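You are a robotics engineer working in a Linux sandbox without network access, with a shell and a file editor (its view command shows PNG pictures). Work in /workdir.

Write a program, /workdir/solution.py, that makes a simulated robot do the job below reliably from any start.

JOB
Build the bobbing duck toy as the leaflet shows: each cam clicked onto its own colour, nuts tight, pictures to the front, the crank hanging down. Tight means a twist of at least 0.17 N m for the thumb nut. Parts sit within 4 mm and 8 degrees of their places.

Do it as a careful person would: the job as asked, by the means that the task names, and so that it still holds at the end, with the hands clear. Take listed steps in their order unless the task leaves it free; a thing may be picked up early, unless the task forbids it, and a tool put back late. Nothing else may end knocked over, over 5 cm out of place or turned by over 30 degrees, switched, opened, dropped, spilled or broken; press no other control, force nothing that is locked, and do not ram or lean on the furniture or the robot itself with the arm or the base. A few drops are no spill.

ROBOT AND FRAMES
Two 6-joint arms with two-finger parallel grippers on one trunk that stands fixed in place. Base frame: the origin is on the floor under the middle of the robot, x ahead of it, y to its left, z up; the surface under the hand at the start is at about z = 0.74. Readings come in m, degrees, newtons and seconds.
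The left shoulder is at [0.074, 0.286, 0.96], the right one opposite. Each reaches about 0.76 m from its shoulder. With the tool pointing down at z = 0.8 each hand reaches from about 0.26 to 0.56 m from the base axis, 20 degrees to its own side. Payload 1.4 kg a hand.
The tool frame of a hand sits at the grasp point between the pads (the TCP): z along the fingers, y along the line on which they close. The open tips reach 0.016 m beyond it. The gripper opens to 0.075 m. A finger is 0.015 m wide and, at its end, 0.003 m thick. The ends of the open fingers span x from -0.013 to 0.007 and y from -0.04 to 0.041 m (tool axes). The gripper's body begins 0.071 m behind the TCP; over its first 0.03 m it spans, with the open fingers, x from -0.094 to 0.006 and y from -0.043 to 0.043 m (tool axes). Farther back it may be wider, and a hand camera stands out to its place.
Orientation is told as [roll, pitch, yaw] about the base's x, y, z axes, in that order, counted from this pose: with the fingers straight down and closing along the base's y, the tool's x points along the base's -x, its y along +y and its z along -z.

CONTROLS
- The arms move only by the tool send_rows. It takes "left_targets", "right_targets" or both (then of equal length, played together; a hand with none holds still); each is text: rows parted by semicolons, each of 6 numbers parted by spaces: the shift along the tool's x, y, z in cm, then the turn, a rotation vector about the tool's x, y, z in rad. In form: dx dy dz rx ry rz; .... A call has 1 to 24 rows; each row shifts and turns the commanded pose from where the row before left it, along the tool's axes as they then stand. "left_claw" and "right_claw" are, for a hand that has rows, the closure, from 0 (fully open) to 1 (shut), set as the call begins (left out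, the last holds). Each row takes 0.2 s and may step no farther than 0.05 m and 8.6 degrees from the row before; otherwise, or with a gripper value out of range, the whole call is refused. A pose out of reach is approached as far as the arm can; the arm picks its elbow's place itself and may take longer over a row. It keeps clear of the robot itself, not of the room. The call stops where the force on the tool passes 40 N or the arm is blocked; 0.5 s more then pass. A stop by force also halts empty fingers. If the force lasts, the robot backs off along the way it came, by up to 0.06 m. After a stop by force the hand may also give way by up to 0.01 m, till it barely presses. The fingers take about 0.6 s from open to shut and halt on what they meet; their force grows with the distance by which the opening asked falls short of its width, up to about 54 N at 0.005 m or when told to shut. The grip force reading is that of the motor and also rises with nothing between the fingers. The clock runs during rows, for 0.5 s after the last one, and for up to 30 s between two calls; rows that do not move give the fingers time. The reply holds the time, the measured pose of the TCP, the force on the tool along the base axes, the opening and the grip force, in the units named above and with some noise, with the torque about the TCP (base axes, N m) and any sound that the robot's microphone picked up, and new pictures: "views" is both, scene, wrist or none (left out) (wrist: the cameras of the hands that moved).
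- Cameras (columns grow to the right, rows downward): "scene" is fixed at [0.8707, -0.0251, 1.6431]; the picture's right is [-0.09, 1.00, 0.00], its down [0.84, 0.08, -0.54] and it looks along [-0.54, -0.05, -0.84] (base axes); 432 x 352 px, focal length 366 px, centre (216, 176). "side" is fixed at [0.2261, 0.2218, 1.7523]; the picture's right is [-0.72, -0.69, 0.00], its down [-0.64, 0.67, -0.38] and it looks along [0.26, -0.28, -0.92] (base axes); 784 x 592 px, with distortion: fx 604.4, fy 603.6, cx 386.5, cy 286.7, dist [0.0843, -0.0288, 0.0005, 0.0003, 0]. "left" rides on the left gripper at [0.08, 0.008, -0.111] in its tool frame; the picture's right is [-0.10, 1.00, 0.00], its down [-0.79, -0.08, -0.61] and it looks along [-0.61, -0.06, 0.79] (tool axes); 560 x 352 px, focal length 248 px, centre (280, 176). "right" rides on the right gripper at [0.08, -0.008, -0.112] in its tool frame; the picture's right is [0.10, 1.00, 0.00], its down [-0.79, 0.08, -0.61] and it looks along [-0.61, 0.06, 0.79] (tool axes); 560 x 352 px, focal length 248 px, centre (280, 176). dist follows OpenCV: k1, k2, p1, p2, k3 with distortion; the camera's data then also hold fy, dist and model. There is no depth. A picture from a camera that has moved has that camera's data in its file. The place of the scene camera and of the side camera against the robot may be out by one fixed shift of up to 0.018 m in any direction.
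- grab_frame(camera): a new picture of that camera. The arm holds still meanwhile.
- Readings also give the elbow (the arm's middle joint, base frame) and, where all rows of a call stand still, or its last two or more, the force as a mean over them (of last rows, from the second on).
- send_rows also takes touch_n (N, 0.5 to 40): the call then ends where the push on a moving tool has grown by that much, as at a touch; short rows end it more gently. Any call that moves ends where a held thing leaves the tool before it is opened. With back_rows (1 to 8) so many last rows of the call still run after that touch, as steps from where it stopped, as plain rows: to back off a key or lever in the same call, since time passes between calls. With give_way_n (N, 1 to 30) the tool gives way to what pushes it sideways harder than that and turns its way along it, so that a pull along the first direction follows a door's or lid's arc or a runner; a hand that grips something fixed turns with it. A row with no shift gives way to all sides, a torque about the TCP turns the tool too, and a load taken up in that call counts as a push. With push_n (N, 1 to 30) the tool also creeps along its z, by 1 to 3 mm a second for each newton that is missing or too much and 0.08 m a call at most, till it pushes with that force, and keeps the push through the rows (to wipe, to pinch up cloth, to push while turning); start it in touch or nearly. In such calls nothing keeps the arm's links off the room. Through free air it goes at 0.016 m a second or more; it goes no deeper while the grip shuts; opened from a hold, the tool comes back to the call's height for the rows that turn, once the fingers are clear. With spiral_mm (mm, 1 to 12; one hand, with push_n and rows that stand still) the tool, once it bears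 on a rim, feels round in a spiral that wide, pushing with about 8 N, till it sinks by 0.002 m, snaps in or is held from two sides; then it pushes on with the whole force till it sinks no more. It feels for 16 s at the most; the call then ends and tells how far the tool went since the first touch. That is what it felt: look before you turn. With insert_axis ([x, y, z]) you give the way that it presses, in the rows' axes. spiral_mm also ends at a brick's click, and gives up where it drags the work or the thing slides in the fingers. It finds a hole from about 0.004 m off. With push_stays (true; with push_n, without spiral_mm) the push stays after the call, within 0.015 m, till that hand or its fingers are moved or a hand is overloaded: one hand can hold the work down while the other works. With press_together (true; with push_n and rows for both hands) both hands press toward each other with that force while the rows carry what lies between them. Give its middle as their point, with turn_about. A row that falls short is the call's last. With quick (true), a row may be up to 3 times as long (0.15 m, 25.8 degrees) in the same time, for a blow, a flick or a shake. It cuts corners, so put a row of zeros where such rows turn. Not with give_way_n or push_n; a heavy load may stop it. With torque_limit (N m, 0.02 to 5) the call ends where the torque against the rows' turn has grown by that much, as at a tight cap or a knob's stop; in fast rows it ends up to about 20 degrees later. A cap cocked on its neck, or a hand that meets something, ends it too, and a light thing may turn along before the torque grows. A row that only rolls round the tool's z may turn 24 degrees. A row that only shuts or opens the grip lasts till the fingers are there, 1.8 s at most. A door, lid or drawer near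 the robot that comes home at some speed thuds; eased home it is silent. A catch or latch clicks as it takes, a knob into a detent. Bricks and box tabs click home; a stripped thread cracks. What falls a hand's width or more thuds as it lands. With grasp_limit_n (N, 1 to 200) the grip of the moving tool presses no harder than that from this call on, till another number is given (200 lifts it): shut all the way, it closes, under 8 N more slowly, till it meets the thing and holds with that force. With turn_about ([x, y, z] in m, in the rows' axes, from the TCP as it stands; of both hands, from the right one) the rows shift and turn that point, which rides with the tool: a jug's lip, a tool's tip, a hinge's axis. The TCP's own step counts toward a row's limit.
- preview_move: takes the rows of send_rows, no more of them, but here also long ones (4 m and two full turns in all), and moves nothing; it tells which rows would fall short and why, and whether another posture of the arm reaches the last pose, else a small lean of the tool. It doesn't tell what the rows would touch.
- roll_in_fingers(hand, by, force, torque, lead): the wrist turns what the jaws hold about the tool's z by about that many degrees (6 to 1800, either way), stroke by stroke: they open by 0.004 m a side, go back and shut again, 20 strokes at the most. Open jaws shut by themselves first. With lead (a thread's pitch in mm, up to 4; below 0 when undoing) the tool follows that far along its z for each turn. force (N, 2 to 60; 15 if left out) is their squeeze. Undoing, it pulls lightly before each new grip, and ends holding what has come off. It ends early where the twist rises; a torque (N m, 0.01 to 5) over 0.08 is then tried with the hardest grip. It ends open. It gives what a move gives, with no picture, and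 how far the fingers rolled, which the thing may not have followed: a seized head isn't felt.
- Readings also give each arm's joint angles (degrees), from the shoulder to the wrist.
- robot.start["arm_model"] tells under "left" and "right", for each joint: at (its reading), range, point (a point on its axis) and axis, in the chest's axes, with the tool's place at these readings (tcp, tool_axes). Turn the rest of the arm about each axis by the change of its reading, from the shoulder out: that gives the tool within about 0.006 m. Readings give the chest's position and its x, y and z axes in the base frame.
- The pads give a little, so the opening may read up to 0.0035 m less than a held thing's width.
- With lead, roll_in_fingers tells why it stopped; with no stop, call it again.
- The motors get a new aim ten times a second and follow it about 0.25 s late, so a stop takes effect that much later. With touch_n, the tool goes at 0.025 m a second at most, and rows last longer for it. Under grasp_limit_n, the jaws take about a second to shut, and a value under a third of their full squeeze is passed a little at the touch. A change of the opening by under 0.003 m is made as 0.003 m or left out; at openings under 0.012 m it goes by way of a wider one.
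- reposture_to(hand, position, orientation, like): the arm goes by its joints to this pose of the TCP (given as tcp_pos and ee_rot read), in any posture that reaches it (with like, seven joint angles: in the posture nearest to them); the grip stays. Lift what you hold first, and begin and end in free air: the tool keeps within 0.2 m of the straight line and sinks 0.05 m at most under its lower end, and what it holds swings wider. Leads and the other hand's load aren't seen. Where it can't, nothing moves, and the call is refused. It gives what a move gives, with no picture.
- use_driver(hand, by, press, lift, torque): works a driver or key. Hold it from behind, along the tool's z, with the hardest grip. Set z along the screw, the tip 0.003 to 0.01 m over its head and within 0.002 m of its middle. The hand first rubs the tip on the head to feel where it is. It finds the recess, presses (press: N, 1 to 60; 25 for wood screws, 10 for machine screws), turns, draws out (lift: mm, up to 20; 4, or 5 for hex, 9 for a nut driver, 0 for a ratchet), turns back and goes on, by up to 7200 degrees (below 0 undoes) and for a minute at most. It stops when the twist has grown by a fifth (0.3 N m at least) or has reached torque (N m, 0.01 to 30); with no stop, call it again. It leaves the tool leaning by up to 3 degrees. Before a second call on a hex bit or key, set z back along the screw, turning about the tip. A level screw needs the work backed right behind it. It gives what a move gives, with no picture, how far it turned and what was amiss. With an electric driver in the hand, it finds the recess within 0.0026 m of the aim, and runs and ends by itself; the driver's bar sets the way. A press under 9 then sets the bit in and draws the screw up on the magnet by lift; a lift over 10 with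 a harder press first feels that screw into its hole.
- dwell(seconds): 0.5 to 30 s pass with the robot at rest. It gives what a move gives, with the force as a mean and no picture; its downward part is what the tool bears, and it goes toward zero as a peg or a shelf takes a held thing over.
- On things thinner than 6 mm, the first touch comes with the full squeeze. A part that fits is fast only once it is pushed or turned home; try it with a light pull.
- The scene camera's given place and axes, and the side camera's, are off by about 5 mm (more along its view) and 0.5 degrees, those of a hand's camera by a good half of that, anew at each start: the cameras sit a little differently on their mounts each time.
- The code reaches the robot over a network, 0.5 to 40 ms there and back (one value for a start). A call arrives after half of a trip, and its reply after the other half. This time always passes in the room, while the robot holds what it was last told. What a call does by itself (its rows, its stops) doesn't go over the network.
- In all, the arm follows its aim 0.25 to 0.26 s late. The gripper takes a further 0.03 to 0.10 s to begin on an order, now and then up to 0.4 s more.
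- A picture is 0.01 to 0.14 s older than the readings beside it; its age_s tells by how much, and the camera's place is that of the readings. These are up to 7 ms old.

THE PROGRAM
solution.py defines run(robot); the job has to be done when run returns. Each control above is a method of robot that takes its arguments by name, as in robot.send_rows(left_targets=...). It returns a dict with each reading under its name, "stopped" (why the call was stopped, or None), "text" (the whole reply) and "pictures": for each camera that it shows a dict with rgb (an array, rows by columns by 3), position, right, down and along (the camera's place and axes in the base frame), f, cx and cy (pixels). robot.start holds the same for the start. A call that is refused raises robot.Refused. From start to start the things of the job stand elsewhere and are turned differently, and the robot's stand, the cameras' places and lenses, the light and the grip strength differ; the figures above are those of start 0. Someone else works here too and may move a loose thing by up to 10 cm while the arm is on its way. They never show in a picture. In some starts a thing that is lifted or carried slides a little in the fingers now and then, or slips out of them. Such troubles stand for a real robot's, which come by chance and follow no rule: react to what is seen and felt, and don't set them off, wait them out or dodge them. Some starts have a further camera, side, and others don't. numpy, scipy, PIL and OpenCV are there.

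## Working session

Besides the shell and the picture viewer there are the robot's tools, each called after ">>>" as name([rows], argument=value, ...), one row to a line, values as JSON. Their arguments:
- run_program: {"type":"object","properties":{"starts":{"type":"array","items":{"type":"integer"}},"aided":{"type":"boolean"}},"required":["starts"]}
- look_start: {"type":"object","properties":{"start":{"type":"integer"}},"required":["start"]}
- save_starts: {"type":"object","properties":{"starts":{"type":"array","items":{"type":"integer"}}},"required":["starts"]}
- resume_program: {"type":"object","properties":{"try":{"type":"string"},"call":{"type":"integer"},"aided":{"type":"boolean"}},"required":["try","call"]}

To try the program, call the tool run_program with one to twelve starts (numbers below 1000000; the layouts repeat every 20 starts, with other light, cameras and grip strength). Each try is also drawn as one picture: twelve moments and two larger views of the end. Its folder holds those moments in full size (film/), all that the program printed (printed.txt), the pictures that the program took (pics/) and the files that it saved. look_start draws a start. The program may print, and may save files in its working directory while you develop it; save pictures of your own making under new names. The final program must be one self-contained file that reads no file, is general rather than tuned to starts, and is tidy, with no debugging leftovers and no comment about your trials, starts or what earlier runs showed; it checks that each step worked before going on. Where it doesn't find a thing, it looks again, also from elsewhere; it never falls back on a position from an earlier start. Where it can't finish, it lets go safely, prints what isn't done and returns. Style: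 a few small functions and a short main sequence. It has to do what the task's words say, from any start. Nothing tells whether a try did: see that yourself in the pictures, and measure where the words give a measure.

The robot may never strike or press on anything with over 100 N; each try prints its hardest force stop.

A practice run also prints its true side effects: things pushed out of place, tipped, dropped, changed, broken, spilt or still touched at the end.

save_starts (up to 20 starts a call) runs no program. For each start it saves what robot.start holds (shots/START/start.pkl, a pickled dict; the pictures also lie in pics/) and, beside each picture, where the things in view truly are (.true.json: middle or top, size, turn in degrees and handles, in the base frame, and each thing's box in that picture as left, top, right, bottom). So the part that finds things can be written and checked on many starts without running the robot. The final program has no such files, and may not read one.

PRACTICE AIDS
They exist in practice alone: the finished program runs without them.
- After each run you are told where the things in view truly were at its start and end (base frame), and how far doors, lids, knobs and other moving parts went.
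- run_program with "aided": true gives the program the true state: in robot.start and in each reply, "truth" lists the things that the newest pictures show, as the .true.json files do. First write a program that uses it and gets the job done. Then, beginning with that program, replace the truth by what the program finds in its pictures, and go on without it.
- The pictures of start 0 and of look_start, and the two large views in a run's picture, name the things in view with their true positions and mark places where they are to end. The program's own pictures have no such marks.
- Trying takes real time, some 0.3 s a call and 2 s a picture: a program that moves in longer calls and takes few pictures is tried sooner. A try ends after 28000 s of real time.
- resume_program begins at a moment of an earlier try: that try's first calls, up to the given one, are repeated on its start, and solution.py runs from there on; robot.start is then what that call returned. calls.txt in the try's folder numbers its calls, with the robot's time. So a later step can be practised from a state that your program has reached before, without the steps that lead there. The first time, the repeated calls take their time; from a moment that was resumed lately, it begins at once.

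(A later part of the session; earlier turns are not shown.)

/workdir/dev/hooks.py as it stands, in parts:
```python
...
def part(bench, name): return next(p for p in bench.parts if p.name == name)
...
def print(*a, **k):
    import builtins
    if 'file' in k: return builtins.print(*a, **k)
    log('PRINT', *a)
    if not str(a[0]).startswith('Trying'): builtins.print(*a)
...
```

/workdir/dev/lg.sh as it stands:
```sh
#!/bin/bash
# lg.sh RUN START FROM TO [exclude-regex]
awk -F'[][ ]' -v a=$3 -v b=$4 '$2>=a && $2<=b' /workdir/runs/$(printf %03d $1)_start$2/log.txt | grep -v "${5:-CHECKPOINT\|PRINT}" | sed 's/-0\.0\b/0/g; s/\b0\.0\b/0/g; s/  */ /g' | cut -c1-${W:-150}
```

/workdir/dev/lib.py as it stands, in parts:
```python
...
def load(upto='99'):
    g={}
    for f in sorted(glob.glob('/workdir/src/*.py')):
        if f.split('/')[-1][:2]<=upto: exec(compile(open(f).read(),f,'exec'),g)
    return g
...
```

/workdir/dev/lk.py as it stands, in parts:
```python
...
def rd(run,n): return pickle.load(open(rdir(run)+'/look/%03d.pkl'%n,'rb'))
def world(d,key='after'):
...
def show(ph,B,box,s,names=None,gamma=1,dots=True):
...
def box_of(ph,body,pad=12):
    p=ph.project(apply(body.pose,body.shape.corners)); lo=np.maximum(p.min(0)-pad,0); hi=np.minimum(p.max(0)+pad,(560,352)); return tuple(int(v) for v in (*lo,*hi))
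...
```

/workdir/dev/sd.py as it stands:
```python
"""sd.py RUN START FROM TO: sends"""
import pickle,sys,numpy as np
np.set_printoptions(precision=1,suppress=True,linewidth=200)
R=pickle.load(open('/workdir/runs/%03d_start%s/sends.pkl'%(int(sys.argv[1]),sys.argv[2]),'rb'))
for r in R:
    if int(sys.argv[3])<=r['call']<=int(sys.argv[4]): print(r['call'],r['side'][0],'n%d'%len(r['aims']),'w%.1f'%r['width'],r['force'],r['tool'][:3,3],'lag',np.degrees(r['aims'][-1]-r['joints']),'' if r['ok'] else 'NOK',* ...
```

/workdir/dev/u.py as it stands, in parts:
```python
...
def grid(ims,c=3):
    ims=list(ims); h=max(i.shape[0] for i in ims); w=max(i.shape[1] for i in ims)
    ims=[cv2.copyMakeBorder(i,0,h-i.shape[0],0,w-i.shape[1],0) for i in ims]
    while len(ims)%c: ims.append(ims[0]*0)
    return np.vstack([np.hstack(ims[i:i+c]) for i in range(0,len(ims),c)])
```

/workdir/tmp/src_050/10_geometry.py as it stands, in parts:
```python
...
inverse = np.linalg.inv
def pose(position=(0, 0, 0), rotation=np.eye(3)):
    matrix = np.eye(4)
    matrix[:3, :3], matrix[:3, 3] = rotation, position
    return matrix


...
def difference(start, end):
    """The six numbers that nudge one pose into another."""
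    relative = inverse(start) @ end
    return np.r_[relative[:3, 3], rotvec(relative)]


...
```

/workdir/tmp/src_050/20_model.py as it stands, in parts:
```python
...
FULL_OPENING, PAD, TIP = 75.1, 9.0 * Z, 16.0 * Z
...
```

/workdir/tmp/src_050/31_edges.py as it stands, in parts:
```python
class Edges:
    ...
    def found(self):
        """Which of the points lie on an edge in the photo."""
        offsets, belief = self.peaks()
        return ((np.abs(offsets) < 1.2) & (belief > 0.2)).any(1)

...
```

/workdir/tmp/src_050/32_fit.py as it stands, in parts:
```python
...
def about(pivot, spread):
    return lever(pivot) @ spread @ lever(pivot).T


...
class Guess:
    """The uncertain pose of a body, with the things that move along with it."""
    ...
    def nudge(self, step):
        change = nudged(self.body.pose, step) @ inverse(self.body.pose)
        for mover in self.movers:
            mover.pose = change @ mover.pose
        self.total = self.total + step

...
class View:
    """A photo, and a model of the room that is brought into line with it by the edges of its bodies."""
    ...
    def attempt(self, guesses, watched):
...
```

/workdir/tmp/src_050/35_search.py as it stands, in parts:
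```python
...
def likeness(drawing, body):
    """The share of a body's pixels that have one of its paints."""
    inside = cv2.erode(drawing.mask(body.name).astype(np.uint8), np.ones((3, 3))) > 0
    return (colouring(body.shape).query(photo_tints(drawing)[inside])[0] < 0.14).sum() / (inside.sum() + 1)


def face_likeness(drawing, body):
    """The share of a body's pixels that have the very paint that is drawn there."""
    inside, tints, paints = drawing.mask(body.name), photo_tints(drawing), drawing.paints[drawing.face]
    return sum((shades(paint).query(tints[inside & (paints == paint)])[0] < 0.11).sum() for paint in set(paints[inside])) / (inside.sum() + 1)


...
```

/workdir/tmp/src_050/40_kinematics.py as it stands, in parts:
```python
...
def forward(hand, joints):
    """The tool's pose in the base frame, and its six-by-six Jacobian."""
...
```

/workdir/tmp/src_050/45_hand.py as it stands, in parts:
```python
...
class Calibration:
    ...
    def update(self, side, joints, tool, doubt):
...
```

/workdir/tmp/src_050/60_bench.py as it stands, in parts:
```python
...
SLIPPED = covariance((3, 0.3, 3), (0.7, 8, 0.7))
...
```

View /workdir/tmp/a.png

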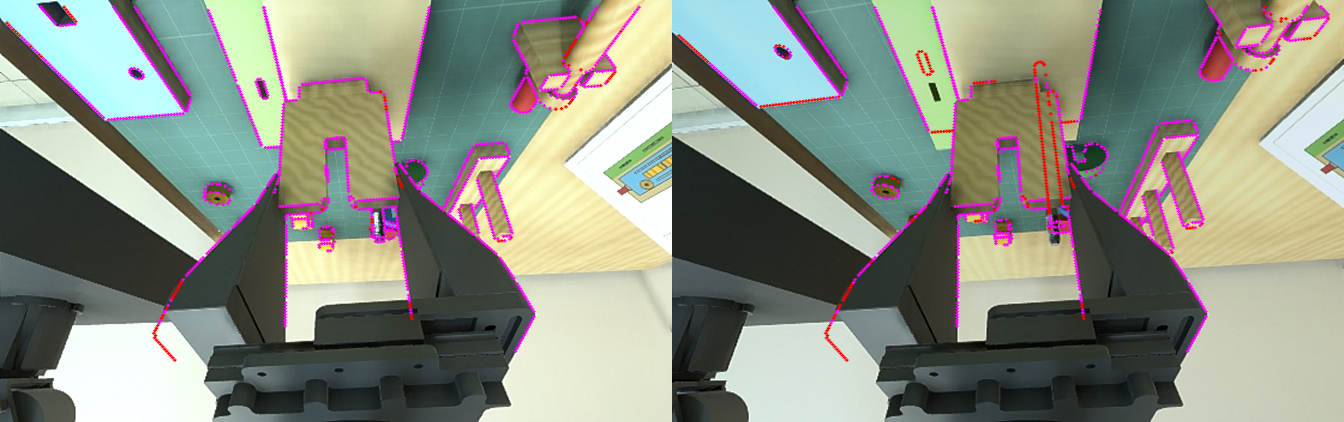

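```bash
cd /workdir && cat src/50_planning.py && sed -n 60,104p src/40_kinematics.py && python3 dev/sd.py 50 112 19 33
```

```text
# ------------------------------------------------------------------ planning

MAP_CORNER, MAP_SIZE = np.array([-400, -600]), (800, 1200)
MARGINS = (0, 1, 2, 3, 5, 7, 10, 14)
ROOMY = MARGINS[-1]
WAYS_OUT = [Z] + [turn(Z, heading) @ turn(Y, lean) @ Z for lean in (25, 50) for heading in range(0, 360, 45)]


@functools.lru_cache(maxsize=None)
def gripper_cloud(opening):
    fingers = [cloud_of(FINGERS[side]) + side * opening / 2 * Y for side in FINGERS]
    return np.concatenate(fingers + [PALM.cloud(7), WRIST.cloud(9)])


def upward_faces(bodies):
    """The faces that look up, from the lowest to the highest: height, outline on the map and paint."""
    faces = []
    for body in bodies:
        corners = apply(body.pose, body.shape.corners)
        for i in np.flatnonzero(body.shape.normals @ body.pose[2, :3] > 0.05):
            loop = corners[body.shape.loops[i][0]]
            outline = np.round((loop[:, :2] - MAP_CORNER)[:, ::-1] * 16).astype(np.int32)
            faces.append((loop[:, 2].max(), outline, body.shape.paints[i]))
    return sorted(faces, key=lambda face: face[0])


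class Relief:
    """The height of whatever stands on the table, to keep a hand that comes from above clear of it."""

    def __init__(self, bodies):
        heights = np.full(MAP_SIZE, TABLE_TOP, np.float32)
        for height, outline, _ in upward_faces(bodies):
            cv2.fillPoly(heights, [outline], float(height), shift=4)
        self.layers = {margin: cv2.dilate(heights, cv2.getStructuringElement(cv2.MORPH_ELLIPSE, (2 * margin + 1,) * 2))
                       + margin for margin in MARGINS}

    def free_spots(self):
        """The middles of the widest free patches of the mat."""
        x, y = np.indices(MAP_SIZE) + MAP_CORNER[:, None, None]
        room = cv2.distanceTransform((self.layers[0] <= 0).astype(np.uint8), cv2.DIST_L2, 5)
        room *= (MAT_X[0] + 35 < x) & (x < MAT_X[1] - 35) & (MAT_Y[0] + 35 < y) & (y < MAT_Y[1] - 35)
        for _ in range(8):
            widest = room.argmax()
            yield x.flat[widest], y.flat[widest]
            room *= np.hypot(x - x.flat[widest], y - y.flat[widest]) > 80

    def cells(self, points):
        return np.ravel_multi_index(np.round(points[:, :2] - MAP_CORNER).astype(int).T, MAP_SIZE, mode="clip")

    def shortfall(self, points, margin):
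        """How much higher the points would have to be to keep that margin."""
        return (self.layers[margin].take(self.cells(points)) - points[:, 2]).max()

    def clearance(self, points):
        if points[:, 2].min() < 0.6:
            return -1
        cells = self.cells(points)
        return max(itertools.takewhile(lambda margin: (self.layers[margin].take(cells) <= points[:, 2]).all(), MARGINS), default=-1)
    return joints


def read_joints(hand, reply):
    """The joint angles, from all the readings that tell of them."""
    side = SIDE[hand]
    told = np.radians(np.delete(reply[f"{hand}_joint angles"], 2) - np.array([0, 0, 0, 0, 90, 0]))
    joints = told * [-side, 1, 1, 1, side, side]
    tool, jacobian = forward(hand, joints)
    rotation = Rotation.from_euler("xyz", reply[f"{hand}_ee_rot"], degrees=True).as_matrix() @ POINTING_DOWN
    miss = np.r_[np.multiply(reply[f"{hand}_tcp_pos"], 1000) - tool[:3, 3], rotvec(rotation @ tool[:3, :3].T)]
    weights = np.r_[np.full(3, 1 / 0.1), np.full(3, 1 / 0.001)]
    rows = np.r_[jacobian * weights[:, None], np.eye(6) / 0.001]
    return joints + np.linalg.lstsq(rows, np.r_[miss * weights, np.zeros(6)], rcond=None)[0]


def rows_text(command, poses):
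    """The rows that lead the commanded pose through the poses, and the pose that they leave it in."""
    rows = []
    for place in poses:
        digits = difference(command, place) / ROW_UNITS * ROW_RESOLUTION
        step = np.round(digits) * (np.abs(digits).max() > 1) / ROW_RESOLUTION
        command = nudged(command, step * ROW_UNITS)
        rows.append(" ".join(f"{value:.4f}" for value in step))
    return "; ".join(rows), command


def joint_steps(start, end, degrees=3.0):
    count = int(np.degrees(np.linalg.norm((end - start) * (1, 1, 1, 0.8, 0.6, 0.5))) / degrees) + 1
    return list(np.linspace(start, end, count + 1)[1:])


def row_share(hand, start, end):
    """How much of a row's length it takes to get from some joint angles to others."""
    step = difference(forward(hand, start)[0], forward(hand, end)[0])
    return max(np.linalg.norm(step[:3]) / 42, np.degrees(np.linalg.norm(step[3:])) / 7.5)


def thinned(hand, path, corners):
    """The path without its start, in rows of a fair length that keep its corners."""
    rows = [path[0]]
    for i, joints in enumerate(path[1:], 1):
        if row_share(hand, rows[-1], joints) > 0.5 or i in corners or i == len(path) - 1:
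            rows += [joints] * (1 + (i in corners))
    return rows[1:]
19 l n3 w57.1 [-0.3, 0.1, -1.0] [121.1 219.3  82.1] lag [ 0.   0.1 -0.1 -0.1 -0.2  0. ]  1.0
20 l n6 w57.1 [-0.4, -0.5, -1.9] [120.3 219.3 100.9] lag [-0.  -1.4  0.1 -0.4 -0.   0. ] 
21 l n22 w57.1 [3.3, -6.3, 0.8] [  4.5 -94.9 100.7] lag [-0.1 -1.9  0.8 -1.3 -1.  -0.3] 
22 l n1 w57.1 [4.5, -4.7, 0.1] [  4.1 -96.5 103.5] lag [-0.1 -1.3  0.3 -0.7 -0.6 -0.4]  wrist
23 l n1 w57.1 [-6.3, 8.7, -0.3] [   6.7 -122.7  119.2] lag [-0.6  1.9 -1.7  0.9 -0.9 -0.5] 
24 l n1 w57.1 [-4.8, 8.6, -1.7] [   0.4 -117.7  106.8] lag [-0.4  0.7 -1.4 -0.7 -0.9 -0.2] 
25 l n1 w57.1 [4.1, -6.9, 0.5] [   0.7 -119.8  109.4] lag [-0.1 -0.1 -0.5 -1.7 -0.8 -0. ] 
26 l n3 w57.1 [6.5, -8.8, 2.4] [  -2.1 -117.1   97.1] lag [-0.4 -1.2  0.9 -1.8 -0.6 -0.3] 
27 l n1 w57.1 [5.2, -7.8, 3.0] [  -1.9 -117.6   97.8] lag [-0.4 -1.   0.6 -1.5 -0.6 -0.3]  wrist
28 l n1 w57.1 [-5.1, 6.9, -1.3] [   0.1 -116.1  103. ] lag [ 0.2  0.6 -0.8 -1.6 -1.1 -0.5] 
29 l n1 w57.1 [0.5, -0.3, 1.1] [   0.4 -116.9  101.7] lag [-0.1  0.9 -0.3 -1.8 -1.1 -0.6] 
30 l n1 w57.1 [3.9, -5.6, 1.3] [   0.3 -116.9   97.5] lag [-0.1  0.1 -0.2 -1.1 -0.9 -0.4] 
31 l n1 w57.1 [-5.6, 8.3, -1.7] [   0.4 -117.4  101.5] lag [-0.1  0.4 -0.5 -1.7 -0.9 -0.3] 
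32 l n1 w57.1 [2.3, -2.3, 1.0] [   0.7 -118.    99.2] lag [-0.1 -0.   0.3 -1.4 -0.9 -0.3] 
33 l n1 w57.1 [-0.2, 1.9, -0.8] [   0.3 -117.8   97.8] lag [-0.1  0.2  0.  -1.1 -0.9 -0.2] 
```

```bash
cd /workdir && cat dev/lib.py | head -30; cat > dev/pa.py <<'EOF'
"""pa.py RUN START CALL: the aims of a send as tool positions in the kit frame (relative to the last measured tool)"""
from lib import *
G=load(); globals().update(G)
np.set_printoptions(precision=1,suppress=True,linewidth=200)
R=pickle.load(open('/workdir/runs/%03d_start%s/sends.pkl'%(int(sys.argv[1]),sys.argv[2]),'rb'))
for r in R:
    if r['call']==int(sys.argv[3]):
        f=r['tool']@inverse(forward(r['side'],r['joints'])[0])
        print('before',(f@forward(r['side'],r['before'])[0])[:3,3])
        for a in r['aims']: print((f@forward(r['side'],a)[0])[:3,3])
        print('end',r['tool'][:3,3])
EOF
cd dev && python3 pa.py 50 112 21; sed -n 45,60p ../src/40_kinematics.py
```

```text
import glob,sys,pickle,time
sys.path.insert(0,'/workdir/dev')
def load(upto='99'):
    g={}
    for f in sorted(glob.glob('/workdir/src/*.py')):
        if f.split('/')[-1][:2]<=upto: exec(compile(open(f).read(),f,'exec'),g)
    return g
def bench_at(G,run,call):
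    """the bench of a checkpoint, with no robot"""
    r,_,s=str(run).partition(':'); d=sorted(glob.glob('/workdir/runs/%03d_start%s'%(int(r),s or '*')))[0]
    state=pickle.load(open('%s/ck/%d.pkl'%(d,call),'rb')); Hand=G['Hand']; init=Hand.__init__
    Hand.__init__=lambda self,robot,side,calibration: setattr(self,'calibration',calibration)
    b=G['Bench'](None); Hand.__init__=init
    b.calibration.__dict__.update(state['cal']); named={x.name:x for x in [b.base]+b.parts}
    for name,v in state['bodies'].items():
        if name in named: named[name].__dict__.update(v)
    for h,v in zip(b.hands,state['hands']): h.__dict__.update(v); h.held=named.get(h.held)
    return b,named
before [144.1 229.9 142.3]
[145.5 228.6 145.9]
[146.3 226.7 158.4]
[144.3 228.2 152.4]
[143.6 203.2 155.4]
[142.7 180.3 161.7]
[141.4 165.  165.8]
[139.6 149.8 169.3]
[137.3 134.6 172.2]
[134.4 119.4 175.1]
[129.1  96.6 179.3]
[122.6  74.  183.5]
[114.9  51.5 187.6]
[106.   29.3 191.7]
[ 95.8   7.3 195.7]
[ 84.5 -14.3 199.7]
[ 71.9 -35.4 203.7]
[ 58.1 -56.  207.7]
[ 43.1 -76.1 211.8]
[ 25.7 -93.2 210.1]
[   7.2 -109.3  207.2]
[   1.3 -105.3  118.8]
[   4.1 -102.7  114.9]
end [  4.5 -94.9 100.7]
    """How many degrees the joint nearest to its limit has left; those of an opening elbow count for little."""
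    return np.degrees(np.minimum((joints - LOWER_LIMITS) * (1, 1, 0.3, 1, 1, 1), UPPER_LIMITS - joints).min(-1))


def raised(hand, joints, height):
    """Joint angles that hold the tool higher, and otherwise as nearly the same as their limits allow."""
    target = shifted(forward(hand, joints)[0], height * Z)
    exact = joints_for(hand, target)
    joints = exact.clip(LOWER_LIMITS, UPPER_LIMITS)
    weights = np.array([0.2, 0.2, 1, 60, 60, 60])
    for _ in range(0 if joint_leeway(exact) >= 0 else 5):
        place, jacobian = forward(hand, joints)
        miss = np.r_[target[:3, 3] - place[:3, 3], rotvec(target[:3, :3] @ place[:3, :3].T)]
        joints = joints + lsq_linear(np.r_[jacobian * weights[:, None], 10 * np.eye(6)], np.r_[miss * weights, np.zeros(6)],
                                     (LOWER_LIMITS - joints, UPPER_LIMITS - joints), "bvls").x
    return joints
```

```bash
cd /workdir && dev/lg.sh 50 116 355 400 | head -60; cat src/75_fastening.py
```

```text
[356 675] LOOK 63 l (-0.1 0.5 -0.2 | 0.1 0 0.1) 0.90/534 0.96/168 0.90/50 
[366 687] stroke l True turned 2215.0 w 23.4 0.06 0.05 0.08 0.08 0.16 0.19 0.30 0.34 0.46
[372 700] LOOK 64 BAD
[372 700] TROUBLE the right camera does not make out the kit
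[374 708] LOOK 65 BAD
[374 708] TROUBLE the right camera does not make out the kit
[376 715] LOOK 66 BAD
[376 715] TROUBLE the right camera does not make out the kit
[378 723] LOOK 67 BAD
[378 723] TROUBLE the right camera does not make out the kit
[380 730] LOOK 68 BAD
[380 730] TROUBLE the right camera does not make out the kit
[382 738] LOOK 69 BAD
[382 738] TROUBLE the right camera does not make out the kit
[384 745] LOOK 70 BAD
[384 745] TROUBLE the right camera does not make out the kit
[386 752] LOOK 71 BAD
[386 752] TROUBLE the right camera does not make out the kit
[388 760] LOOK 72 BAD
[388 760] TROUBLE the right camera does not make out the kit
[390 767] LOOK 73 BAD
[390 767] TROUBLE the right camera does not make out the kit
[391 777] END real 1008 cpu 141
# ----------------------------------------------------------------- fastening

SNUG, TIGHT = 0.2, 0.34
FREE_RUN = 360 * (THREAD - 1)
HANDLE = (0, -135, -22)
DUCK_MIDDLE, DUCK_AIM = (0, 0, 16), (1.0, 0)


def snap_on(bench, hand, place):
    """Turns the crank down by the held cam, and presses the cam until it clicks."""
    cam = hand.held
    bench.turn_shaft(place.body, 0)
    hand.line(place.pose(min(place.height(cam), 0)) @ hand.grasp, 3)
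    for force in (14, 19, 24, 29, 34):
        if "snap" not in hand.heard:
            press(hand, place, force)
    if "snap" not in hand.heard:
        hand.line(place.pose(place.depth + 6) @ hand.grasp, 3)
        if place.height(cam) > 3:
            raise Trouble(f"the {cam.name} did not click")
    hand.grasp, cam.tight = inverse(place.pose()) @ hand.tool(), True


def straighten(bench, hand, place, aside=DUCK_AIM):
    """Stands a rod upright and square in its hole by the duck that sits on it."""
    bench.centre(place.body)
    hand.line(place.pose(place.height(hand.held) - 1, place.body.pose[:2, :2].T @ aside) @ hand.grasp, 2)


def duck_offset(bench, duck):
    """How far a duck has leant away from its place, within the play of its rod."""
    bench.centre(duck.parent)
    for view in close_views(bench, duck):
        if view.shows([duck], 50) and bench.find_in_play(view, duck):
            return apply(inverse(bench.base.pose @ duck.goal) @ duck.pose, DUCK_MIDDLE)[:2]
    raise Trouble(f"the {duck.name} is not seen in its place")


def true_up(bench, duck):
    """Straightens a duck again for as long as it leans too far."""
    for attempt in range(3):
        offset = duck_offset(bench, duck)
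        duck.tight = np.linalg.norm(offset) < 2.8 + 0.4 * attempt
        if duck.tight:
            return
        plan = Planner(bench, duck).plan()
        if plan.last and attempt < 2:
            grip(bench, duck, plan)
            straighten(bench, plan.hand, plan.place, np.clip(-0.4 * offset, -2, 2))
            let_go(bench, plan.hand)
    raise Trouble(f"the {duck.name} leans")


def on_thread(bench, nut):
    return bench.base.pose @ nut.goal @ pose(max(THREAD - nut.turned / 360, 0) * Z)


def on_nut(bench, nut, heading):
    """The hand's pose on a nut: it leans so that the wrist stays over the stud."""
    return on_thread(bench, nut) @ pose(11 * Z, turn(Z, heading) @ turn(Y, -15) @ POINTING_DOWN) @ pose(-PAD)


def sweep(bench, hand, nut):
    """A long clockwise run of headings through which a hand can turn a nut, from one pair of flats to another."""
    for leeway in (5, 3, 1):
        runs = itertools.groupby(range(270, -270, -5), lambda heading: hand.leeway(on_nut(bench, nut, heading)) > leeway)
        longest = max((list(headings) for reached, headings in runs if reached), key=len, default=[0])
        if len(longest) > 24:
            break
    return longest[:(len(longest) - 1) // 6 * 6 + 1]


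def stroke(bench, hand, nut, headings):
    """Turns the gripped nut, in ever shorter steps as it comes down; true once it is tight."""
    stiff = 0
    while headings:
        count = 1 if stiff else 3 if nut.turned > FREE_RUN else 14
        steps, headings = headings[:count], headings[count:]
        nut.turned += 5 * len(steps)
        hand.follow([hand.joints_at(on_nut(bench, nut, heading)) for heading in steps], 7 if count > 3 else 14)
        stiff = (stiff + 1) * (hand.twist > SNUG)
        if hand.twist > TIGHT + 0.06 * (stiff < 2) or stiff > 6:
            return True
    return False


def tighten(bench, nut):
    """Runs a nut down its stud, stroke by stroke, until it is tight. Bearing down keeps the base from turning."""
    hand = max(bench.hands, key=lambda hand: len(sweep(bench, hand, nut)) * (2 + SIDE[hand.side] * np.sign(nut.goal[1, 3])))
    first, *headings = sweep(bench, hand, nut)
    if not headings:
        raise Trouble(f"the {nut.name} is out of reach")
    hand.set_opening(opening_for(NUT_WIDTH))
    approach(bench, hand, lambda: on_nut(bench, nut, first), lambda view: None, 5)
    for _ in range(round(1.5 * 360 * THREAD / 5 / len(headings))):
        close_in(hand, on_nut(bench, nut, first))
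        hand.set_opening(0)
        gripped = abs(hand.width - NUT_WIDTH) < 4
        nut.tight = gripped and stroke(bench, hand, nut, headings)
        nut.pose = on_thread(bench, nut)
        hand.relax()
        hand.set_opening(opening_for(NUT_WIDTH))
        if nut.tight or not gripped:
            break
        hand.follow([hand.joints_at(on_nut(bench, nut, heading)) for heading in [first, *headings][-4::-3]], quick=True)
        bench.look(hand)
    hand.line(bench.way_out(hand, hand.tool(), bench.relief()), 6)
    if not nut.tight:
        raise Trouble(f"the {nut.name} is not tight")


def crank_angle(bench, shaft):
    """How far the crank is from hanging straight down, as seen from beside the toy."""
    for view in views(bench, [apply(shaft.pose, HANDLE)], (70, 40, 100, 0), (25, 10, 40), (10, 0, 90)):
        if view.shows([shaft], 30):
            bench.find_shaft(view, shaft)
            return bench.shaft_angle(shaft)
    raise Trouble("the crank is not in sight")


def set_crank(bench, shaft, angle):
    """Shuts the fingers slowly on the crank's handle, where it is to be."""
    def hanging():
        return pose(shaft.pose[:3, 3], bench.base.pose[:3, :3] @ turn(Y, angle))

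    planner = Planner(bench, shaft, [(HANDLE, X, 30)])
    for planner.slack in SLACKS:
        ratings = planner.rate_taking(hanging())
        if ratings.max() > 0:
            break
    else:
        raise Trouble("the crank is out of reach")
    side, i = np.unravel_index(ratings.argmax(), ratings.shape)
    hand, grasp = bench.hands[side], planner.grasps[i]
    hand.set_opening(planner.openings[i])
    approach(bench, hand, lambda: hanging() @ grasp, lambda view: None, 5)
    hand.line(hanging() @ grasp, 3)
    hand.settle(hanging() @ grasp, within=0.6)
    for opening in (30, 21, 13):
        hand.set_opening(opening)
    bench.turn_shaft(shaft, 0)
    let_go(bench, hand)


def hang_crank(bench, shaft, within):
    """Sets the crank until it hangs down within some degrees, allowing each time for what it fell short by."""
    angle, aim = crank_angle(bench, shaft), 0
    for _ in range(4):
        if abs(angle) > within:
            set_crank(bench, shaft, aim)
            angle = crank_angle(bench, shaft)
            aim = np.clip(aim - 0.7 * angle, -8, 8)
    if abs(angle) > 7:
        raise Trouble("the crank does not hang straight down")
```

```bash
cd /workdir && python3 dev/lk.py 50:116 64,70 0 0 560 352 1.2; grep "LOOK" runs/050_start116/log.txt | grep " r " | tail -8
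```

```text
[194 361] LOOK 39 r (0.8 -0.3 0.2 | -0.0 -0.1 -0.1) 1.00/366 0.99/137 0.97/213  
[196 366] LOOK 40 r (0.3 -0.1 0.7 | 0.1 -0.1 0.0) 0.98/494 0.97/125 0.98/190 base(-0.2 -0.7 0.0 | 0.0 0.0 0.0) 
[223 415] LOOK 46 r (1.5 0.5 -0.5 | 0.3 -0.1 -0.0) 0.97/634 0.92/73 1.00/177 base(-0.4 -0.8 -0.0 | 0.0 -0.0 0.1) 
[226 429] LOOK 47 r (1.4 1.2 -0.6 | 0.4 -0.4 -0.0) 0.98/760 1.00/36  
[228 431] LOOK 48 r (0.2 0.1 -0.0 | -0.0 -0.0 0.1) 0.98/670 1.00/4  
[235 443] LOOK 49 r (-1.6 -2.5 -1.3 | -0.6 0.3 -0.0) 0.96/964 1.00/431 0.98/130 base(0.7 0.8 -0.0 | -0.0 0.0 0.0) 
[238 446] LOOK 50 r (-0.4 0.2 -0.0 | 0.0 0.0 0.1) 0.96/916 1.00/433 0.92/137  
[249 457] LOOK 51 r (-0.7 0.6 0.5 | 0.0 -0.0 0.1) 0.96/1020 0.99/452 0.98/114  
```

View /workdir/tmp/a.png

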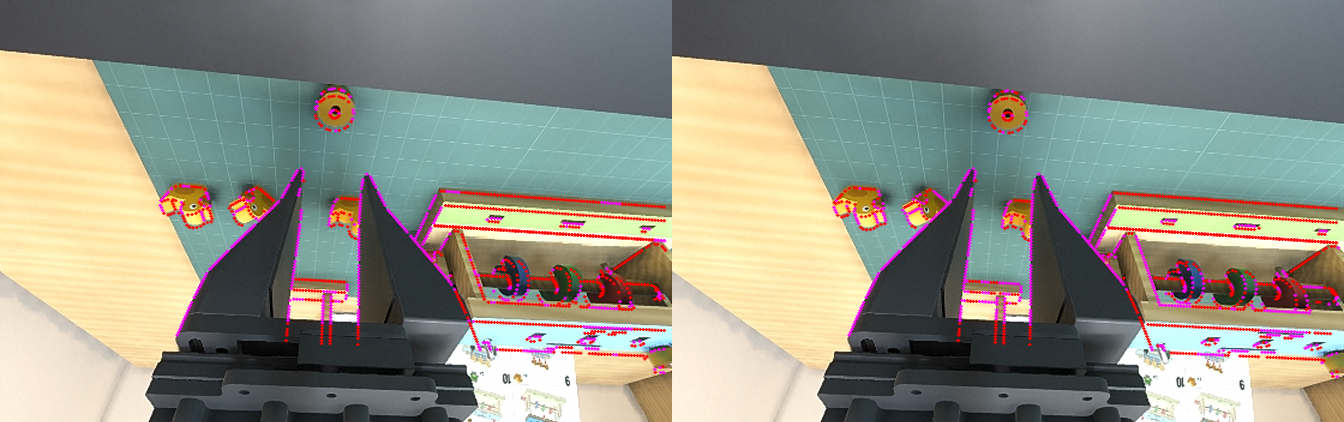

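```bash
cd /workdir && dev/lg.sh 50 114 56 135 | head -60
```

```text
[56 100] LOOK 11 l (-0.8 -0.6 0.1 | 0 0 -0.1) 0.89/319 0.96/114 0.92/217 
[56 100] fit right cheek ok 0.81/188 (0.2 -0.5 0.5 | -0.2 0.1 0.1) s2
[60 103] slide_in [0. 1.3] from (0 1.1 15.0 | 0 -0.1 0.2)
[62 106] press 2 () (0.2 0 8.6 | -0.5 -0.2 -0.1) -> (0 0.2 4.9 | -0.4 -0.1 -0.2) [-3.0, 3.5, 0.8]
[64 108] press 8 ((0, 0, 0),) (-0.1 0.1 0 | -0.6 -0.2 -0.1) -> (0.9 -0.3 -0.6 | -0.4 -0.2 -0.2) [1.4, -3.1, 6.4]
[64 108] slide_in -> True (0.9 -0.3 -0.6 | -0.4 -0.2 -0.2)
[68 114] LOOK 12 l (0.6 0.2 0.1 | 0 0 0.1) 0.92/366 0.96/91 0.91/148 
[68 114] fit right cheek ok 0.94/170 (0 -0.1 -0.1 | 0 -0.1 0.2) s0
[68 114] DONE right cheek (0 0 0 | 0 0 0)
[68 114] take left cheek left w58 lean 0 leeway 10
[72 123] LOOK 13 l (1.4 0.3 0.3 | 0 -0.2 0) 0.96/331 0.99/280 
[72 123] fit left cheek ok 0.86/127 (-0.1 0.1 0 | 0 -0.1 0) s0
[74 126] LOOK 14 l (0.2 0.1 0.3 | 0 -0.1 -0.1) 0.97/321 0.99/314 
[74 126] fit left cheek ok 0.75/151 (0 0 0 | 0 -0.1 0.1) s0
[74 126] fit left cheek NO 0.76/148 (0 0 0 | 0 0 0) s0
[77 131] take -> width 57.1/57.1 grasp off (-0.4 0 0.1 | 0 0.1 0)
[77 131] put left cheek -> base (0 100.0 18.0 | 0 0 0)
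[79 137] LOOK 15 l (-1.6 -0.6 -0.4 | -0.1 0.3 -0.2) 0.95/539 0.97/72 0.97/230 
[79 137] fit left cheek ok 0.79/141 (0.4 0.4 0.2 | 0.7 -0.1 0.1) s2
[81 140] LOOK 16 l (0.8 0.4 0.3 | 0 -0.1 0.1) 0.97/543 0.99/70 0.94/247 
[81 140] fit left cheek NO 0.52/143 (0 0 0 | 0 0 0) s0
[81 140] fit left cheek ok 0.65/157 (0.2 1.3 2.6 | 4.1 0 -0.3) s2
[81 140] TROUBLE the left cheek has slid in the fingers
[81 140] put left cheek -> base (0 100.0 18.0 | 0 0 0)
[83 144] LOOK 17 l (-0.6 0.1 0 | 0.1 0.1 0) 0.98/520 0.93/76 0.96/237 
[83 144] fit left cheek ok 0.62/148 (0 0.6 0 | 0.4 0 -0.2) s1
[85 147] LOOK 18 l (0.8 0.5 0.2 | 0 -0.1 0.1) 0.96/523 0.94/69 0.95/244 
[85 147] fit left cheek ok 0.62/148 (0.1 0.5 0 | 0.4 -0.1 -0.1) s1
[91 151] slide_in [0. 0.] from (2.7 2.7 19.0 | 0.5 -0.6 0.2)
[93 154] press 2 () (2.1 2.9 18.6 | 1.0 -1.1 -0.1) -> (3.2 3.4 18.8 | 0.9 -1.1 -0.2) [-2.3, -0.1, 6.3]
[93 154] slide_in -> False (3.2 3.4 18.8 | 0.9 -1.1 -0.2)
[95 156] LOOK 19 l (-0.3 -0.6 0.4 | -0.1 0 0) 0.96/529 0.94/70 0.95/246 
[95 156] fit left cheek ok 0.60/146 (0.1 0.4 0 | 0.3 -0.1 0) s1
[101 160] slide_in [0. 0.] from (3.2 2.8 19.2 | 0.7 -1.0 -0.1)
[103 163] press 2 () (3.1 2.9 19.1 | 0.7 -1.0 0) -> (3.3 3.0 19.2 | 0.6 -0.9 -0.1) [-2.9, 1.8, 8.0]
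[103 163] slide_in -> False (3.3 3.0 19.2 | 0.6 -0.9 -0.1)
[105 164] LOOK 20 l (-0.1 0 -0.3 | 0.1 0 -0.1) 0.97/511 0.94/71 0.97/247 
[105 164] fit left cheek ok 0.64/145 (0.1 0.5 0 | 0.3 -0.1 0) s1
[111 169] slide_in [ 0. -1.3] from (2.6 2.2 18.8 | 0.8 -0.7 -0.1)
[113 172] press 2 () (2.6 1.9 18.7 | 0.6 -0.9 0.2) -> (3.5 2.8 18.6 | 0.7 -0.9 0.2) [-1.0, -0.6, 7.7]
[113 172] slide_in -> False (3.5 2.8 18.6 | 0.7 -0.9 0.2)
[115 173] LOOK 21 l (0.1 0 0 | 0 0 0) 0.97/517 0.91/66 0.95/250 
[115 173] fit left cheek ok 0.64/147 (0.1 0.5 0 | 0.4 -0.1 -0.1) s1
[121 178] slide_in [-0. 1.3] from (4.0 3.0 19.0 | 0.5 -1.0 0.1)
[123 181] press 2 () (3.7 3.0 18.9 | 0.4 -1.1 0.1) -> (3.9 3.5 18.6 | 0.5 -1.1 -0.2) [-2.2, 1.3, 6.6]
[123 181] slide_in -> False (3.9 3.5 18.6 | 0.5 -1.1 -0.2)
[125 182] LOOK 22 l (0.1 -0.1 0.1 | 0 0 0) 0.97/515 0.93/72 0.96/248 
[125 182] fit left cheek NO 0.60/147 (0 0 0 | 0 0 0) s0
[125 182] fit left cheek NO 0.60/146 (0 0 0 | 0 0 0) s0
[131 188] slide_in [0.9 0. ] from (3.5 1.8 18.9 | 0.3 -0.6 0.1)
[133 191] press 2 () (3.4 2.2 18.8 | 0.4 -0.7 0.2) -> (4.0 2.4 18.8 | 0.4 -0.7 -0.1) [-2.6, 1.9, 6.8]
[133 191] slide_in -> False (4.0 2.4 18.8 | 0.4 -0.7 -0.1)
[135 193] LOOK 23 l (-0.1 0.2 0 | 0 0 0) 0.97/530 0.94/69 0.95/246 
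[135 193] fit left cheek ok 0.61/147 (0.1 0.3 0.1 | 0.2 -0.1 0) s0
```

```bash
cd /workdir && python3 dev/lk.py 50:114 15,16,18 180 30 380 230 2.2; dev/lg.sh 50 114 135 640 | grep -v "slide_in\|press\|LOOK\|fit left cheek" | head -20
```

```text
[255 303] TROUBLE the left cheek does not go in
[255 303] put left cheek -> base (0 100.0 18.0 | 0 0 0)
[538 604] TROUBLE the left cheek does not go in
[538 604] put left cheek -> base (0 100.0 18.0 | 0 0 0)
[545 615] TROUBLE the left cheek has slid in the fingers
[545 615] put left cheek -> base (0 100.0 18.0 | 0 0 0)
[640 724] DONE left cheek (0 0 0 | 0 0 0)
[640 724] take crank shaft right w14 lean 5 leeway 9
```

View /workdir/tmp/a.png

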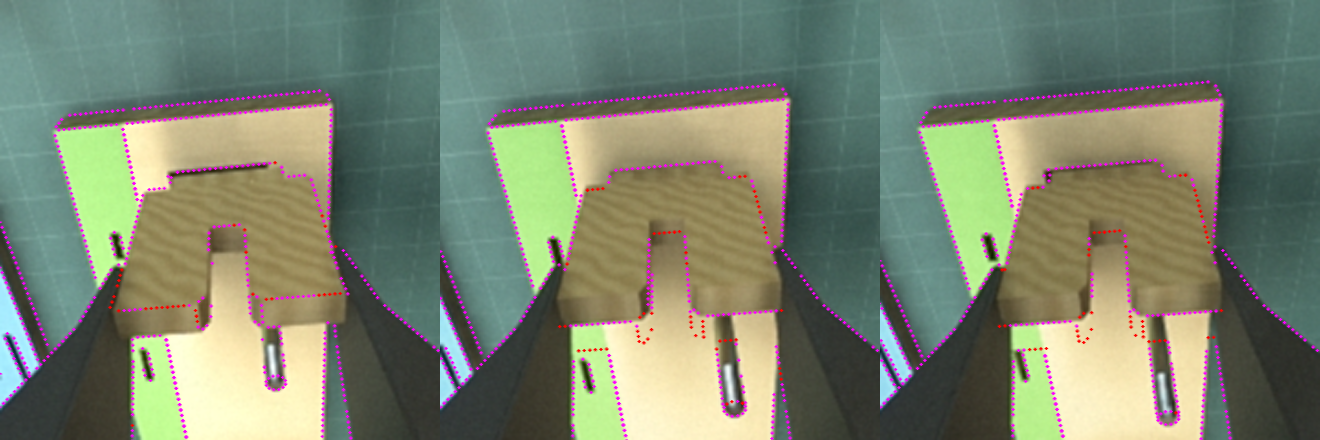

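```bash
cd /workdir && cat src/31_edges.py | sed -n 1,104p; grep -n "def likeness" -A32 src/35_search.py
```

```text
class Edges:
    """Points on the visible edges of a body, and how well the photo fits beside each."""

    STEP = 0.5

    def __init__(self, drawing, body, reach, spacing=4.0):
        self.photo, self.body = drawing.photo, body
        found = [outline_points(drawing, body, spacing)]
        found += [grid_points(drawing, 2 * spacing)] if body.name == "mat" and reach <= 6 else []
        self.points, self.across, self.contrast = (np.concatenate(column) for column in zip(*found))
        self.pixels = self.photo.project(self.points)
        self.offsets = np.arange(-reach, reach + self.STEP / 2, self.STEP)
        self.response = self.responses() if len(self.points) else np.zeros((0, len(self.offsets)))

    def responses(self):
        """The strength of the expected step, or of a grid line, at each offset across an edge."""
        offsets = np.arange(-3, len(self.offsets) + 3) * self.STEP + self.offsets[0]
        spots = self.pixels[:, None] + offsets[:, None] * self.across[:, None]
        along = (self.across @ [[0, 1], [-1, 0]])[:, None]
        profile = np.mean([self.photo.colours(spots + k * along) for k in (-2, -1, 0, 1, 2)], axis=0)
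        size = np.linalg.norm(self.contrast, axis=1)
        slope = (profile[:, 5:-1] + profile[:, 4:-2] - profile[:, 2:-4] - profile[:, 1:-5]) / 3
        signed = np.einsum("nlc,nc->nl", slope, self.contrast / np.maximum(size, 1e-9)[:, None])
        step = np.maximum(signed * (size[:, None] > 45), 0.5 * np.linalg.norm(slope, axis=2))
        grey = profile.mean(2)
        line = 1.5 * (2 * grey[:, 3:-3] - grey[:, :-6] - grey[:, 6:]) * (np.abs(grey[:, :-6] - grey[:, 6:]) < 10)
        return np.maximum(np.where(size[:, None] > 0, step, line), 0)

    def peaks(self, count=3):
        """The best few offsets for each point, and how much each is to be believed."""
        before, middle, after = self.response[:, :-2], self.response[:, 1:-1], self.response[:, 2:]
        height = np.where((middle > before) & (middle >= after), middle, 0)
        best = np.argsort(-height, axis=1)[:, :count]
        before, middle, after, height = (np.take_along_axis(a, best, 1) for a in (before, middle, after, height))
        fraction = 0.5 * (before - after) / np.minimum(before - 2 * middle + after, -1e-6)
        belief = height ** 2 / (height ** 2 + 10 ** 2) * (height / np.maximum(height[:, :1], 1e-6)) ** 0.5
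        return self.offsets[best + 1] + self.STEP * fraction.clip(-1, 1), belief

    def found(self):
        """Which of the points lie on an edge in the photo."""
        offsets, belief = self.peaks()
        return ((np.abs(offsets) < 1.2) & (belief > 0.2)).any(1)

    def slopes(self, pivot):
        """How far each point moves across its edge for a nudge of the pivot."""
        local = apply(inverse(self.photo.pose), self.points)
        pull = np.c_[self.across, -(self.across * local[:, :2]).sum(1) / local[:, 2]]
        pull = (pull * self.photo.focal / local[:, 2:]) @ self.photo.pose[:3, :3].T @ pivot[:3, :3]
        return np.c_[pull, np.cross(apply(inverse(pivot), self.points), pull)]


def spaced_points(photo, starts, ends, spacing):
    """Points along segments, evenly spaced in the photo, with the direction across them."""
    to_camera = inverse(photo.pose)
    a, b = apply(to_camera, starts), apply(to_camera, ends)
    low, high = np.zeros(len(a)), np.ones(len(a))
    side, rise = (np.array([WIDTH, HEIGHT]) / 2 - 4) / photo.focal
    for plane, least in (((1, 0, side), 0), ((-1, 0, side), 0), ((0, 1, rise), 0), ((0, -1, rise), 0), (Z, 2 * NEAR)):
        first, second = a @ plane - least, b @ plane - least
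        crossing = first / np.where(first == second, 1e-9, first - second)
        low = np.where(first < 0, np.maximum(low, np.where(second < 0, 1, crossing)), low)
        high = np.where(second < 0, np.minimum(high, crossing), high)
    seen = low < high
    a, b = (a + (b - a) * low[:, None])[seen], (a + (b - a) * high[:, None])[seen]
    span = photo.pixels(b) - photo.pixels(a)
    length = np.linalg.norm(span, axis=1)
    counts = np.where(length > 1.5, np.maximum(np.floor(length / spacing - 0.3), 1), 0).astype(int)
    index = np.repeat(np.arange(len(a)), counts)
    part = ((np.arange(len(index)) - np.repeat(np.cumsum(counts) - counts, counts) + 1) / (counts[index] + 1))[:, None]
    near, far = (1 - part) / a[index, 2:], part / b[index, 2:]
    return (a[index] * near + b[index] * far) / (near + far), (span[index] / length[index, None]) @ [[0, 1], [-1, 0]]


def outline_points(drawing, body, spacing):
    """The visible creases and silhouettes of a body, with the step in colour across them."""
    photo, name, shape, place = drawing.photo, body.name, body.shape, body.pose
    corners, normals = apply(place, shape.corners), shape.normals @ place[:3, :3].T
    start, end, one, other = shape.edges.T
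    sight = corners[start] - photo.pose[:3, 3]
    front, back = (sight * normals[one]).sum(1) < 0, (sight * normals[other]).sum(1) < 0
    crease = (normals[one] * normals[other]).sum(1) < 0.8
    drawn = (front != back) | (front & crease)
    local, across = spaced_points(photo, corners[start[drawn]], corners[end[drawn]], spacing)
    pixels = photo.pixels(local)
    sides = [drawing.face_at(pixels + sign * 1.6 * across) for sign in (-1, 1)]
    gaps = np.array([((drawing.planes[side] * local).sum(1) - 1) * local[:, 2] for side in sides])
    own = np.array([drawing.names[side] == name for side in sides])
    contrast = drawing.colours[sides[1]] - drawing.colours[sides[0]]
    keep = (gaps < np.where(own, 3.0, 0.6)).all(0) & (own & (np.abs(gaps) < 3)).any(0)
    keep &= np.linalg.norm(contrast, axis=1) > 8
    keep &= sum(drawing.paints[drawing.face_at(pixels + sign * 4 * across)] == "finger" for sign in (-1, 1)) <= name.startswith("finger")
    return apply(photo.pose, local[keep]), across[keep], contrast[keep]


def grid_points(drawing, spacing):
    """The points of the mat's grid lines that lie open and near enough to be seen."""
    photo = drawing.photo
    local, across = spaced_points(photo, *GRID_LINES, spacing)
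    pixels = photo.pixels(local)
    points = apply(photo.pose, local)
    keep = np.linalg.norm(photo.on_level(pixels + across, 0) - points, axis=1) < 2.2
    for k in (-5, 0, 5):
        keep &= drawing.paints[drawing.face_at(pixels + k * across)] == "mat"
    return points[keep], across[keep], np.zeros((keep.sum(), 3))
32:def likeness(drawing, body):
33-    """The share of a body's pixels that have one of its paints."""
34-    inside = cv2.erode(drawing.mask(body.name).astype(np.uint8), np.ones((3, 3))) > 0
35-    return (colouring(body.shape).query(photo_tints(drawing)[inside])[0] < 0.14).sum() / (inside.sum() + 1)
36-
37-
38-def face_likeness(drawing, body):
39-    """The share of a body's pixels that have the very paint that is drawn there."""
40-    inside, tints, paints = drawing.mask(body.name), photo_tints(drawing), drawing.paints[drawing.face]
41-    return sum((shades(paint).query(tints[inside & (paints == paint)])[0] < 0.11).sum() for paint in set(paints[inside])) / (inside.sum() + 1)
42-
43-
44-def unexplained(drawing, shape, wanted):
45-    """The wanted pixels that the drawing does not explain, and those of them that have one of a shape's paints."""
46-    tints, odd = photo_tints(drawing), np.zeros((HEIGHT, WIDTH))
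47-    for paint in set(drawing.paints):
48-        mask = (drawing.paints == paint)[drawing.face] & wanted
49-        odd[mask] = shades(paint).query(tints[mask])[0]
50-    mask = cv2.morphologyEx((odd > 0.11).astype(np.uint8), cv2.MORPH_OPEN, np.ones((4, 4))) > 0
51-    own = np.zeros_like(mask)
52-    own[mask] = colouring(shape).query(tints[mask])[0] < 0.11
53-    return mask, own
54-
55-
56-@functools.lru_cache(maxsize=None)
57-def resting_poses(part):
58-    """The ways in which a part can lie on a level top, with its middle over the origin."""
59-    poses, corners = [], part.shape.corners - part.middle
60-    tilts = np.array([turn(Z, heading) @ turn(Y, 12) @ Z for heading in range(0, 360, 30)])
61-    for *down, depth in sorted(ConvexHull(corners).equations, key=lambda plane: -plane[3]):
62-        up = np.negative(down)
63-        rotation = Rotation.align_vectors([Z], [up])[0].as_matrix()
64-        steady = ((tilts @ rotation @ corners.T).min(1) < depth).all()
```

```bash
cd /workdir && cat > dev/t49.py <<'EOF'
"""t49.py RUN:START N: local optima of the held part's fit"""
from lk import *
d=rd(sys.argv[1],int(sys.argv[2])); ph,B=world(d); part=B[d['held']]
tool=ph.pose@inverse(d['mount']); kept=tool@inverse(d['grasp']); pads=d['grasp']@pose(PAD)
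view=View(ph,list(B.values())); rng=np.random.default_rng(1); out=[]
for k in range(40):
    g=Guess(part,about(pads,SLIPPED)); part.pose=kept
    g.nudge(rng.multivariate_normal(np.zeros(6),g.spread)); t=time.time()
    s=view.attempt([g],[part])
    e=difference(kept@pads,part.pose@pads)
    out.append((s,e*(1,1,1,57.3,57.3,57.3),likeness(view.drawing,part),face_likeness(view.drawing,part),part.pose,len(view.found[part])))
out.sort(key=lambda o:-o[0]); seen=[]; ims=[]
for s,e,l,f,p,n in out:
    if any(np.abs(e-x).max()<0.8 for x in seen): continue
    seen.append(e); print('%.2f/%d'%(s,n),e,'like %.2f %.2f'%(l,f),sum(np.abs(e-o[1]).max()<0.8 for o in out))
    if len(ims)<3: part.pose=p; ims.append(show(ph,B,box_of(ph,part,16),2.6,[part.name]))
    if len(seen)>7: break
cv2.imwrite('/workdir/tmp/a.png',grid(ims,3))
EOF
cd dev && python3 t49.py 50:114 18; python3 t49.py 50:114 16
```

```text
0.63/147 [ 0.37  0.02 -0.3  -0.22  0.32  0.1 ] like 0.97 0.96 38
0.51/181 [-0.29  0.23  5.79 -0.17 17.15  0.  ] like 0.98 0.97 1
0.50/140 [-0.08 -0.13 -1.07  0.68 -3.48  0.57] like 0.97 0.95 1
0.73/139 [ 0.25  0.28  3.62  0.03 -0.47  0.24] like 1.00 0.99 4
0.71/125 [-0.75  0.28  5.44  0.05  0.7   0.24] like 1.00 0.99 1
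0.65/157 [-2.87  0.21 -2.36  0.02  4.12  0.3 ] like 0.97 0.96 35
```

View /workdir/tmp/a.png

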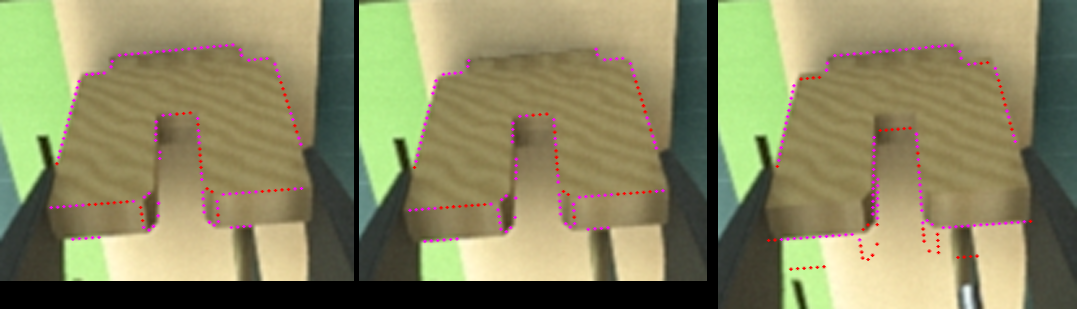

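```bash
cd /workdir && grep -B1 "has slid" runs/0[3-5]*/log.txt | grep "fit" | sed 's/runs\///; s/log.txt-//' | cut -c1-130 | tail -50
```

```text
035_start0/[571 864]    fit left nut ok 0.80/45 (-1.3 -1.6 -4.0 | 3.8 -3.4 -0.2) s2
036_start1/[793 1310]    fit navy wave ok 0.75/128 (0.1 -0.3 4.2 | 5.5 1.1 0.3) s2
036_start13/[850 1398]    fit green cam's duck ok 0.58/48 (2.6 -0.0 -0.5 | -0.1 0.3 -0.1) s0
036_start16/[772 1354]    fit red cam's duck ok 0.62/61 (0.1 3.8 -0.2 | 15.6 0.0 0.1) s2
036_start16/[774 1370]    fit red cam's duck ok 0.61/74 (-11.2 -0.1 0.1 | -0.2 23.4 0.1) s4
036_start16/[776 1387]    fit red cam's duck ok 0.65/44 (0.2 3.8 6.2 | -11.0 -0.0 0.3) s3
036_start16/[778 1401]    fit red cam's duck ok 0.63/60 (2.0 -3.9 2.9 | 6.6 3.7 -0.2) s2
036_start9/[770 1139]    fit red cam ok 0.65/26 (0.0 -0.5 0.1 | 13.0 -1.5 -0.5) s1
038_start24/[324 568]    fit left nut ok 0.69/46 (-1.2 1.3 -3.5 | -1.6 -1.6 0.0) s1
043_start47/[23 62]    fit right cheek ok 0.91/223 (-1.6 2.4 -11.8 | 2.5 2.0 -0.4) s5
043_start47/[393 717]    fit right nut ok 0.73/44 (-0.5 0.7 -4.9 | -1.7 -1.7 -0.0) s2
043_start48/[783 1365]    fit blue cam's duck ok 0.86/67 (0.1 0.4 -1.4 | -8.3 -0.1 0.2) s1
043_start55/[930 1587]    fit card frog ok 0.82/39 (0.9 -3.6 -2.0 | -6.0 -0.3 -1.8) s2
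044_start62/[428 870]    fit red cam's duck ok 0.73/74 (0.1 -1.1 -1.2 | -5.2 -0.0 -0.1) s1
045_start102/[217 380]    fit pond deck ok 0.90/386 (0.3 -0.1 -3.5 | 0.3 -0.1 0.1) s2
045_start105/[733 1346]    fit blue cam's duck ok 0.66/51 (0.2 -6.6 0.4 | -1.9 -0.3 0.3) s2
045_start105/[787 1514]    fit blue cam's duck ok 0.73/65 (-0.4 2.2 -12.3 | 15.5 0.0 0.3) s3
045_start109/[116 195]    fit crank shaft ok 0.94/210 (0.1 -0.5 -2.0 | -9.7 0.1 0.3) s2
050_start114/[81 140]    fit left cheek ok 0.65/157 (0.2 1.3 2.6 | 4.1 0.0 -0.3) s2
050_start114/[545 615]    fit left cheek ok 0.66/153 (-0.1 3.1 -1.6 | 4.3 0.2 -0.4) s1
050_start117/[735 1324]    fit blue cam's duck ok 0.81/72 (0.1 -3.9 2.4 | -7.9 -0.4 -0.0) s2
```

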